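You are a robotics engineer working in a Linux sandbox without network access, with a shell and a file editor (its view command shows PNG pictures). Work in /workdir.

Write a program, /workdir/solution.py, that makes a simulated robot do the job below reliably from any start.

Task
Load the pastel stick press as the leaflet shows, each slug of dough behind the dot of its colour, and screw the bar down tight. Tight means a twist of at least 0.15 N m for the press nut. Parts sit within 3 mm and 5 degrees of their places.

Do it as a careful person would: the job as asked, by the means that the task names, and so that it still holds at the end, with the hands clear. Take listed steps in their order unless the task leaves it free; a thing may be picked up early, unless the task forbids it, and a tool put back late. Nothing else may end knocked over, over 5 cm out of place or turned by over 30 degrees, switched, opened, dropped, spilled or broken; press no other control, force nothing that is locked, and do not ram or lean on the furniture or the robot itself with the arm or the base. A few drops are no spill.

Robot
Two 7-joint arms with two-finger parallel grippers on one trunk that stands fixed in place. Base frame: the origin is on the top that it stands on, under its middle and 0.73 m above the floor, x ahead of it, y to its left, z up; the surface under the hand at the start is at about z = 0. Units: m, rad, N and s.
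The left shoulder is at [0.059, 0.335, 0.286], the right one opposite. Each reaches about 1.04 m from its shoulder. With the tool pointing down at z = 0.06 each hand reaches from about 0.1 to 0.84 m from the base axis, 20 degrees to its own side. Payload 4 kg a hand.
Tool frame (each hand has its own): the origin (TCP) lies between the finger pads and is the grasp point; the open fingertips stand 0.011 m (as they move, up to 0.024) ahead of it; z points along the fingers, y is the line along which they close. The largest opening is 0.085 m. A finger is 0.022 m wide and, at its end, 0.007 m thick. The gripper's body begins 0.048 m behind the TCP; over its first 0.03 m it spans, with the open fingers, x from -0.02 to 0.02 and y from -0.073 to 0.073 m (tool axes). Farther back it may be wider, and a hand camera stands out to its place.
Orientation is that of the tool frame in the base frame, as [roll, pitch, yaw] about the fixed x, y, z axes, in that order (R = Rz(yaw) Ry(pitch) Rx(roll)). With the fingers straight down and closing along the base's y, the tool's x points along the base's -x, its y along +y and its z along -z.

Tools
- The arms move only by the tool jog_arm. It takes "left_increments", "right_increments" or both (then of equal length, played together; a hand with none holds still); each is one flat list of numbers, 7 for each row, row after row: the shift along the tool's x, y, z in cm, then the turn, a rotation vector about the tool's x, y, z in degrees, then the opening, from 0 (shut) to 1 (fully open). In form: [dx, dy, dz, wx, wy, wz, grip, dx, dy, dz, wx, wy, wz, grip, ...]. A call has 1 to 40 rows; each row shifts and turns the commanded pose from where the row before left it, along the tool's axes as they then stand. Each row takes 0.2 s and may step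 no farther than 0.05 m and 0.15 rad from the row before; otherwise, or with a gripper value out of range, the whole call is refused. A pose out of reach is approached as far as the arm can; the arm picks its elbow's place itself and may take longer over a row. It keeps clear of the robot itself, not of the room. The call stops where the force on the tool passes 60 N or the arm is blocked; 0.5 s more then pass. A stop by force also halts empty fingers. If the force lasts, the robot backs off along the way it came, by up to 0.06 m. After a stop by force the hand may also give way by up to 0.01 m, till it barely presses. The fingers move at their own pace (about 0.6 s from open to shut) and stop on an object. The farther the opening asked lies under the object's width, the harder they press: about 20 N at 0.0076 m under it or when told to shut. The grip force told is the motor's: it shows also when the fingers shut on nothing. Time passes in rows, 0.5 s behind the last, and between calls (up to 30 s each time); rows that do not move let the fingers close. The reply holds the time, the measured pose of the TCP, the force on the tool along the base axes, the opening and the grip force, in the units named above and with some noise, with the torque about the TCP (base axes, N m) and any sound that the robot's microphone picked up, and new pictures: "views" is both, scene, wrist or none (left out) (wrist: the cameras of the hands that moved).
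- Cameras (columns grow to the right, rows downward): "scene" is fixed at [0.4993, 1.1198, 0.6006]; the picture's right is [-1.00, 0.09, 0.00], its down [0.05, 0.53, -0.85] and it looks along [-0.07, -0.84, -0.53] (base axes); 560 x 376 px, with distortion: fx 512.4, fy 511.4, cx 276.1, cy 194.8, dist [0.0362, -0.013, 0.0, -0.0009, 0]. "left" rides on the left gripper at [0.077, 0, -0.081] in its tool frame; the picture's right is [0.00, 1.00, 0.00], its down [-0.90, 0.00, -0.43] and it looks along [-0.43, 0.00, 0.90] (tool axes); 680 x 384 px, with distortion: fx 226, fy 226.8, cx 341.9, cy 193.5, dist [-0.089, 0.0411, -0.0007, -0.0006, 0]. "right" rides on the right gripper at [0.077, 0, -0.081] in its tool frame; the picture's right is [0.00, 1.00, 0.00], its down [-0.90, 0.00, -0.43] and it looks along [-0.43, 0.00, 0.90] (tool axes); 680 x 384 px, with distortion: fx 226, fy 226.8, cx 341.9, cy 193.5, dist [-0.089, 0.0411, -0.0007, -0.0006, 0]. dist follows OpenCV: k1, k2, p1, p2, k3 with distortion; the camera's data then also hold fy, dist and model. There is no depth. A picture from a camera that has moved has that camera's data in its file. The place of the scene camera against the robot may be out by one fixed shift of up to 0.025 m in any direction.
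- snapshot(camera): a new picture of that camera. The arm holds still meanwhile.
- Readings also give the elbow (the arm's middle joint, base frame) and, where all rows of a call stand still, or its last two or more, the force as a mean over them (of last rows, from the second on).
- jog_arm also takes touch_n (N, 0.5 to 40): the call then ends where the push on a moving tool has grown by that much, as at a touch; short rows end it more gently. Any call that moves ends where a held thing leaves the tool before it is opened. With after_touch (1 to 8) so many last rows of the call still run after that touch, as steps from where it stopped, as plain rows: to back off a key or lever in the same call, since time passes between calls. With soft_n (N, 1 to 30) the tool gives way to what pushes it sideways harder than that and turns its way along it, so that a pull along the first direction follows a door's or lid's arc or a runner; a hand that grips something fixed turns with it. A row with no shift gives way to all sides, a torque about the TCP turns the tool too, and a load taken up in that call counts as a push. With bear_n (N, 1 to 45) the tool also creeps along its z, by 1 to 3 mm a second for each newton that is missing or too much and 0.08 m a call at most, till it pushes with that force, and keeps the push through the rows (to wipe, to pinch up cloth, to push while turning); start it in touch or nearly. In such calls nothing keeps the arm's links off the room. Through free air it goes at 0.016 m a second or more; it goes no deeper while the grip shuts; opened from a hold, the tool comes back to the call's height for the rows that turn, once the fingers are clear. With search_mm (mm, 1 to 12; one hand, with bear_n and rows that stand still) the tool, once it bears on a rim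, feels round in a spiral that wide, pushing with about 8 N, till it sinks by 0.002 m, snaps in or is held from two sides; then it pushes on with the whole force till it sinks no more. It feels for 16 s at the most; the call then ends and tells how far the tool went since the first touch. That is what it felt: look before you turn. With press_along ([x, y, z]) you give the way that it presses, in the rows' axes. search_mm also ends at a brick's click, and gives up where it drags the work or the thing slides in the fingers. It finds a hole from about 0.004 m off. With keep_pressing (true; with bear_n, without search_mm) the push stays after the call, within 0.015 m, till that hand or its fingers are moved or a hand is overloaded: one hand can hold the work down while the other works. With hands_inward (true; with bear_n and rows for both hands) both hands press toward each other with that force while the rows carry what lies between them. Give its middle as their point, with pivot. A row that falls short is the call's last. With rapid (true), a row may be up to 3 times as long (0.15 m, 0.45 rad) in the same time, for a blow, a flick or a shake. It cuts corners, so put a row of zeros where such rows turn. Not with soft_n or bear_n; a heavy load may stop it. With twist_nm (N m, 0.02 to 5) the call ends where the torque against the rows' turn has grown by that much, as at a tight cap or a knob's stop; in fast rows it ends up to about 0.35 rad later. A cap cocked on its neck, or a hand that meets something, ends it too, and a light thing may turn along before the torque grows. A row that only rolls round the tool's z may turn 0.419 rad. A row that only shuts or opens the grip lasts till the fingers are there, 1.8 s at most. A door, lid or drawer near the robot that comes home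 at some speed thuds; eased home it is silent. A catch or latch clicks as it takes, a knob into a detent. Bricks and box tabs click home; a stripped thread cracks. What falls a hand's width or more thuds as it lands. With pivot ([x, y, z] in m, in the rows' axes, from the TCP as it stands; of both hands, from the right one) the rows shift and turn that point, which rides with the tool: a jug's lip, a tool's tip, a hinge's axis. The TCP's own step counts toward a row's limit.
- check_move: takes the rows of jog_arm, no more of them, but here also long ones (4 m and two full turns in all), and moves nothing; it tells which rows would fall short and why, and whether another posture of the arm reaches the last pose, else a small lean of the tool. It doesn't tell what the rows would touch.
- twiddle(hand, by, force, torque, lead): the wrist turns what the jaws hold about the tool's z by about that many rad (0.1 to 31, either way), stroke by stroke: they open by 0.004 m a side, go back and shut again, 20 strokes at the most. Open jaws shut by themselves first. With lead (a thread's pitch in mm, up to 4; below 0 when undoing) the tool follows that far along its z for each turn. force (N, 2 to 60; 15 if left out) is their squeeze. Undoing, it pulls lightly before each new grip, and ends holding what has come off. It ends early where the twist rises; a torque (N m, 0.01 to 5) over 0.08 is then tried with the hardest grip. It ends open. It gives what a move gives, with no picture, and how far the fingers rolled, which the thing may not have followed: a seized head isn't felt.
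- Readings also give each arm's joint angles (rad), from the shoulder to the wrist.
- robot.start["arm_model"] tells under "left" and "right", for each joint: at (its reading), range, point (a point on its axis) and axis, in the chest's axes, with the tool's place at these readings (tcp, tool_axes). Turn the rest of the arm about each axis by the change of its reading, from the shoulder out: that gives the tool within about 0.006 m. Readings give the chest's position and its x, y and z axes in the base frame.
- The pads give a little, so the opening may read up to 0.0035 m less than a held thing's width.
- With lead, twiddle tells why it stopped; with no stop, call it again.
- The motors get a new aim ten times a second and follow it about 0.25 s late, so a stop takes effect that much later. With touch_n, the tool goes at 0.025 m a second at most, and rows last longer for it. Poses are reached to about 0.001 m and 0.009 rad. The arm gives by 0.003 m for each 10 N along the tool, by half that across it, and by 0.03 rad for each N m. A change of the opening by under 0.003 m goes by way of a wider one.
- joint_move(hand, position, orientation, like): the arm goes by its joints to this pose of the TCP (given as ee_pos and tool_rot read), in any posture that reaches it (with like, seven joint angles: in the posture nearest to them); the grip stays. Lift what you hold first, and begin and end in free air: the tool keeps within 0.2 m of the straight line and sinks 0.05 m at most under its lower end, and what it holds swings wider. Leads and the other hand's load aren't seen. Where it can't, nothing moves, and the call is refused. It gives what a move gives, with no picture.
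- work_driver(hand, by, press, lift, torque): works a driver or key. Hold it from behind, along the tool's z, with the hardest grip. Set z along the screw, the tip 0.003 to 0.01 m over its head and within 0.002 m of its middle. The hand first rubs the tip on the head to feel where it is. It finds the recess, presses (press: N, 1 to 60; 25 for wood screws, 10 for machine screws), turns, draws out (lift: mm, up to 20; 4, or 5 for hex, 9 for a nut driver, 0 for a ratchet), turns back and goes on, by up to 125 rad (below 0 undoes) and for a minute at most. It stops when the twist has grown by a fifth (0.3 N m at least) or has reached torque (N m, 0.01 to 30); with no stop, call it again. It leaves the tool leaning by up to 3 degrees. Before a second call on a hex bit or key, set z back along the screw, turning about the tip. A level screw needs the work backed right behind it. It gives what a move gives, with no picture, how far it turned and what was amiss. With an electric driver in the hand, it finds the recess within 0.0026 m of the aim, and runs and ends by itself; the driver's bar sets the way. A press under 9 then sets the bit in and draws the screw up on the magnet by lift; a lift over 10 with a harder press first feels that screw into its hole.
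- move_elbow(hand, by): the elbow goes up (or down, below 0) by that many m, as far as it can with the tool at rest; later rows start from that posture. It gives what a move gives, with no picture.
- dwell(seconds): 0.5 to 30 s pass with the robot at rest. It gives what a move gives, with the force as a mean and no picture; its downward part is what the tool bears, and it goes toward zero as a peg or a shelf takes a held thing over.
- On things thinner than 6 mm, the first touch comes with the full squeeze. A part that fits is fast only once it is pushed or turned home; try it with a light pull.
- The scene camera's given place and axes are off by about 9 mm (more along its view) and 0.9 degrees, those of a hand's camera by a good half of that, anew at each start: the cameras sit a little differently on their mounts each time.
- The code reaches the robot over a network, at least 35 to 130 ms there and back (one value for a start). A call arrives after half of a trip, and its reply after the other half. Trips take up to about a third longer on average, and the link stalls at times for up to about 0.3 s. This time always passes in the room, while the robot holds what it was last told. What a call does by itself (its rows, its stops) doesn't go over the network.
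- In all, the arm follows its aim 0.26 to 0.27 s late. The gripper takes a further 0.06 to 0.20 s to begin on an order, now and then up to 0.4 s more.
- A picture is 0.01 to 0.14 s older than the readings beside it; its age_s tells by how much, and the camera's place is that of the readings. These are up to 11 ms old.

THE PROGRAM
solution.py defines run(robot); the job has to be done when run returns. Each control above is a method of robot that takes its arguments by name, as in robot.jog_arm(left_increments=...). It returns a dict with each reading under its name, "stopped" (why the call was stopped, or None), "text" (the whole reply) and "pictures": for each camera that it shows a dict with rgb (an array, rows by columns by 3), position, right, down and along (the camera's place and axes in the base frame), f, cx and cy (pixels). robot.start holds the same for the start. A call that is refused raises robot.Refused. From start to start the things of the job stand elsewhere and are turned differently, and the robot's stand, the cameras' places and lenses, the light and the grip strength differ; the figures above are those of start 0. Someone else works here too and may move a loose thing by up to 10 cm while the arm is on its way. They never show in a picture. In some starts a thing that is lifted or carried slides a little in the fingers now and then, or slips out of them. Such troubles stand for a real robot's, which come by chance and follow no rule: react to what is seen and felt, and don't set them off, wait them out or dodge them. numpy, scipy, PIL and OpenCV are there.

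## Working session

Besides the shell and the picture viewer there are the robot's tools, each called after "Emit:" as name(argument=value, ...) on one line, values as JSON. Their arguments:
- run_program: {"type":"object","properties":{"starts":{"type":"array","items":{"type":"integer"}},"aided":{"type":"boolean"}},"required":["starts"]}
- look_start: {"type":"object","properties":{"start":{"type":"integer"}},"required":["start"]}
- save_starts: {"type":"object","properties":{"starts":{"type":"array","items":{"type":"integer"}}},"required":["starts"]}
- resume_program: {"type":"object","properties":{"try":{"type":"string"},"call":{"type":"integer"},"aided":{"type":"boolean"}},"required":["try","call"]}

Start 0 reads:
clock: 0.0
left_ee_pos: [0.3544, 0.4614, 0.3378]
left_tool_rot: [-3.142, 0.0, 3.141]
left_force: [-0.2, -1.0, -0.3]
left_ft_torque: [0.01, 0.0, -0.01]
left_finger_gap: 0.0854
left_finger_force: 0.1
left_joint angles: [-0.187, 0.026, 0.246, 1.735, -0.007, 1.382, -2.707]
left_elbow: [0.0698, 0.3381, 0.7053]
right_ee_pos: [0.3737, 0.0451, 0.3111]
right_tool_rot: [-3.142, 0.0, 3.142]
right_force: [0.6, 0.1, -0.1]
right_ft_torque: [0.03, 0.01, 0.0]
right_finger_gap: 0.0855
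right_finger_force: 0.1
right_joint angles: [0.894, 0.435, 0.035, 1.285, -0.014, 1.421, 2.281]
right_elbow: [0.1764, -0.1954, 0.6682]
chest position: [0.0, -0.0001, 0.2859]
chest axes: [[1.0, -0.0002, 0.0], [0.0002, 1.0, 0.0], [0.0, 0.0, 1.0]]
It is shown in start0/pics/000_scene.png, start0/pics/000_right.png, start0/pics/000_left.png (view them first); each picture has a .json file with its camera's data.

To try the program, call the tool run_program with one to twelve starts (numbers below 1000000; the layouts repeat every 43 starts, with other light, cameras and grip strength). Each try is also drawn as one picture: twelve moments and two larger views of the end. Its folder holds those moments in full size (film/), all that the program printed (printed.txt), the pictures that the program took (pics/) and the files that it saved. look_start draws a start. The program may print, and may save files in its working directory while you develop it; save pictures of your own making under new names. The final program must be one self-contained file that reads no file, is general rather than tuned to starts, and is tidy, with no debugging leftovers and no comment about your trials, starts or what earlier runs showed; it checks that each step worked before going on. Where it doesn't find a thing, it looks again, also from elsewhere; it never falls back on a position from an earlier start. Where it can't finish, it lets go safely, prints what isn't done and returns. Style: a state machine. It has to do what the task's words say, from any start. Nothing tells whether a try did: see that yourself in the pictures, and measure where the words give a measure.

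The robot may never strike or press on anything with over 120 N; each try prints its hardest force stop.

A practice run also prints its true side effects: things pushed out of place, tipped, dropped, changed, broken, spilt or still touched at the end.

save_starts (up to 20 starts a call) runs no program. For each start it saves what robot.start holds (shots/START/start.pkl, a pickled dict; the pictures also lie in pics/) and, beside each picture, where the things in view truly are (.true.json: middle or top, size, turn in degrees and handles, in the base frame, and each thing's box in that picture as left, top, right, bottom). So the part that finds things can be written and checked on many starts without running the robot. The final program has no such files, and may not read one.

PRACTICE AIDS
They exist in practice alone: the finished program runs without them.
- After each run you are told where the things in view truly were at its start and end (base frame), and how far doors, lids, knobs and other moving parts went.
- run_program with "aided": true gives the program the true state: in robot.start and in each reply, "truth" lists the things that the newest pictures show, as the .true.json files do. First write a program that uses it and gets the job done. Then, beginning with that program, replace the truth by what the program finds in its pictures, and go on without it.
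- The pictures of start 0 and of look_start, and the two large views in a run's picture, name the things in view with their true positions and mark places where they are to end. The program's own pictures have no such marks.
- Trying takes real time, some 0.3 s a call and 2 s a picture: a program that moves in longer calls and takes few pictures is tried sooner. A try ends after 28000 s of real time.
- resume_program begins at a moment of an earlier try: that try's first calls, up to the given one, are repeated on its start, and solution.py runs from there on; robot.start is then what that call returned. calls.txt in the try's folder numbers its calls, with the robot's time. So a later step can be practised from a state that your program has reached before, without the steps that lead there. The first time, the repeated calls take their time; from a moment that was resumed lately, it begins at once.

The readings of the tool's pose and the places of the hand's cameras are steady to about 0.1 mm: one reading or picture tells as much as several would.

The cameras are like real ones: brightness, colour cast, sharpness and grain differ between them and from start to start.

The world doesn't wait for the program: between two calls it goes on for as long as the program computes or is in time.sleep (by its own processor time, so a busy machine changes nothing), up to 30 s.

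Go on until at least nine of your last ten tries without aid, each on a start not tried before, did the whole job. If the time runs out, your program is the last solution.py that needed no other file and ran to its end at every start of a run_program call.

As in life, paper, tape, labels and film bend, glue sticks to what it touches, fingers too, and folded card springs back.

```bash
cd /workdir; ls -laR . | head -50; cat start0/pics/*.json; nproc; free -g; python3 -c "import cv2, scipy, numpy; print(cv2.__version__, scipy.__version__, numpy.__version__)"
```

```text
.:
total 16
drwxr-xr-x  4 agent agent 4096 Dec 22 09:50 .
drwxr-xr-x 22 root  root  4096 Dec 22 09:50 ..
drwxr-xr-x  2 agent agent 4096 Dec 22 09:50 pics
drwxr-xr-x  3 agent agent 4096 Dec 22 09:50 start0

./pics:
total 8
drwxr-xr-x 2 agent agent 4096 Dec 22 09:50 .
drwxr-xr-x 4 agent agent 4096 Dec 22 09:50 ..

./start0:
total 12
drwxr-xr-x 3 agent agent 4096 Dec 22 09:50 .
drwxr-xr-x 4 agent agent 4096 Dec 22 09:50 ..
drwxr-xr-x 2 agent agent 4096 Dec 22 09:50 pics

./start0/pics:
total 984
drwxr-xr-x 2 agent agent   4096 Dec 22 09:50 .
drwxr-xr-x 3 agent agent   4096 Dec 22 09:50 ..
-rw-r--r-- 1 agent agent    276 Jan  1  1970 000_left.json
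-rw-r--r-- 1 agent agent 337905 Jan  1  1970 000_left.png
-rw-r--r-- 1 agent agent    268 Jan  1  1970 000_right.json
-rw-r--r-- 1 agent agent 330344 Jan  1  1970 000_right.png
-rw-r--r-- 1 agent agent    273 Jan  1  1970 000_scene.json
-rw-r--r-- 1 agent agent 313583 Jan  1  1970 000_scene.png
{"position": [0.2781, 0.4618, 0.4191], "right": [0.0005, 1.0, -0.0009], "down": [0.9023, -0.0001, 0.4313], "along": [0.4313, -0.0009, -0.9023], "f": 226.0, "cx": 341.9, "cy": 193.5, "fy": 226.8, "dist": [-0.089, 0.0411, -0.0007, -0.0006, 0], "model": "radial", "age_s": 0.111}{"position": [0.297, 0.045, 0.3924], "right": [0.001, 1.0, 0.0], "down": [0.9019, -0.001, 0.4319], "along": [0.4319, -0.0004, -0.9019], "f": 226.0, "cx": 341.9, "cy": 193.5, "fy": 226.8, "dist": [-0.089, 0.0411, -0.0007, -0.0006, 0], "model": "radial", "age_s": 0.115}{"position": [0.4993, 1.1198, 0.6006], "right": [-0.9962, 0.0875, 0.0], "down": [0.0467, 0.5322, -0.8453], "along": [-0.0739, -0.8421, -0.5343], "f": 512.4, "cx": 276.1, "cy": 194.8, "fy": 511.4, "dist": [0.0362, -0.013, 0.0, -0.0009, 0], "model": "radial", "age_s": 0.102}2
               total        used        free      shared  buff/cache   available
Mem:               3           0           3           0           0           3
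Swap:              0           0           0
4.12.0 1.16.1 2.3.5
```

View /workdir/start0/pics/000_scene.png

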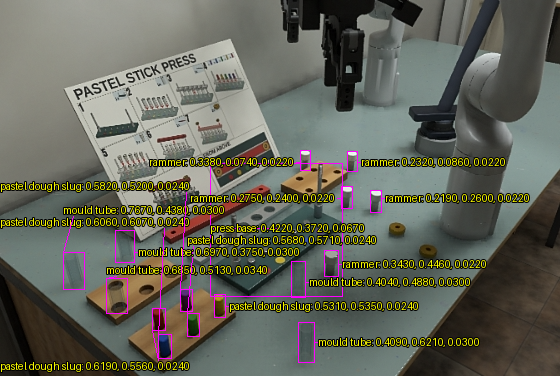

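View /workdir/start0/pics/000_right.png

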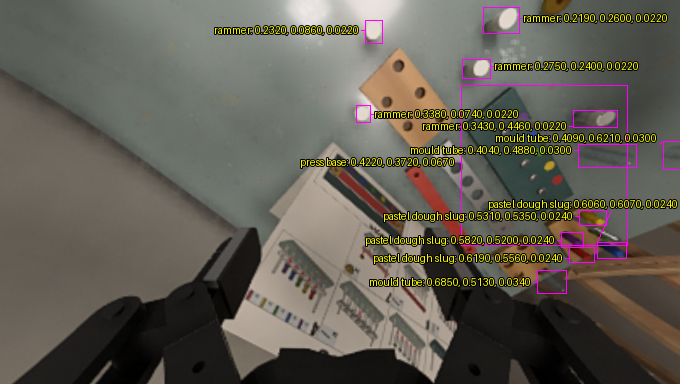

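View /workdir/start0/pics/000_left.png

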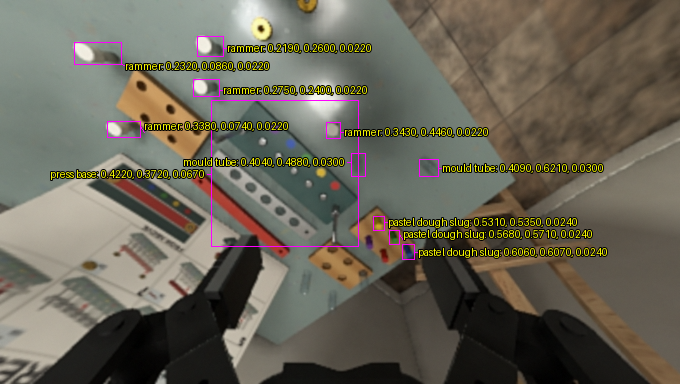

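Emit:
save_starts(starts=[0,1,2,3,4,5,6,7,8,9,10,11,12,13,14,15,16,17,18,19])

```text
shots/0: start.pkl, pics/000_scene.true.json, pics/000_right.true.json, pics/000_left.true.json
shots/1: start.pkl, pics/000_scene.true.json, pics/000_right.true.json, pics/000_left.true.json
shots/2: start.pkl, pics/000_scene.true.json, pics/000_right.true.json, pics/000_left.true.json
shots/3: start.pkl, pics/000_scene.true.json, pics/000_right.true.json, pics/000_left.true.json
shots/4: start.pkl, pics/000_scene.true.json, pics/000_right.true.json, pics/000_left.true.json
shots/5: start.pkl, pics/000_scene.true.json, pics/000_right.true.json, pics/000_left.true.json
shots/6: start.pkl, pics/000_scene.true.json, pics/000_right.true.json, pics/000_left.true.json
shots/7: start.pkl, pics/000_scene.true.json, pics/000_right.true.json, pics/000_left.true.json
shots/8: start.pkl, pics/000_scene.true.json, pics/000_right.true.json, pics/000_left.true.json
shots/9: start.pkl, pics/000_scene.true.json, pics/000_right.true.json, pics/000_left.true.json
shots/10: start.pkl, pics/000_scene.true.json, pics/000_right.true.json, pics/000_left.true.json
shots/11: start.pkl, pics/000_scene.true.json, pics/000_right.true.json, pics/000_left.true.json
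shots/12: start.pkl, pics/000_scene.true.json, pics/000_right.true.json, pics/000_left.true.json
shots/13: start.pkl, pics/000_scene.true.json, pics/000_right.true.json, pics/000_left.true.json
shots/14: start.pkl, pics/000_scene.true.json, pics/000_right.true.json, pics/000_left.true.json
shots/15: start.pkl, pics/000_scene.true.json, pics/000_right.true.json, pics/000_left.true.json
shots/16: start.pkl, pics/000_scene.true.json, pics/000_right.true.json, pics/000_left.true.json
shots/17: start.pkl, pics/000_scene.true.json, pics/000_right.true.json, pics/000_left.true.json
shots/18: start.pkl, pics/000_scene.true.json, pics/000_right.true.json, pics/000_left.true.json
shots/19: start.pkl, pics/000_scene.true.json, pics/000_right.true.json, pics/000_left.true.json
```

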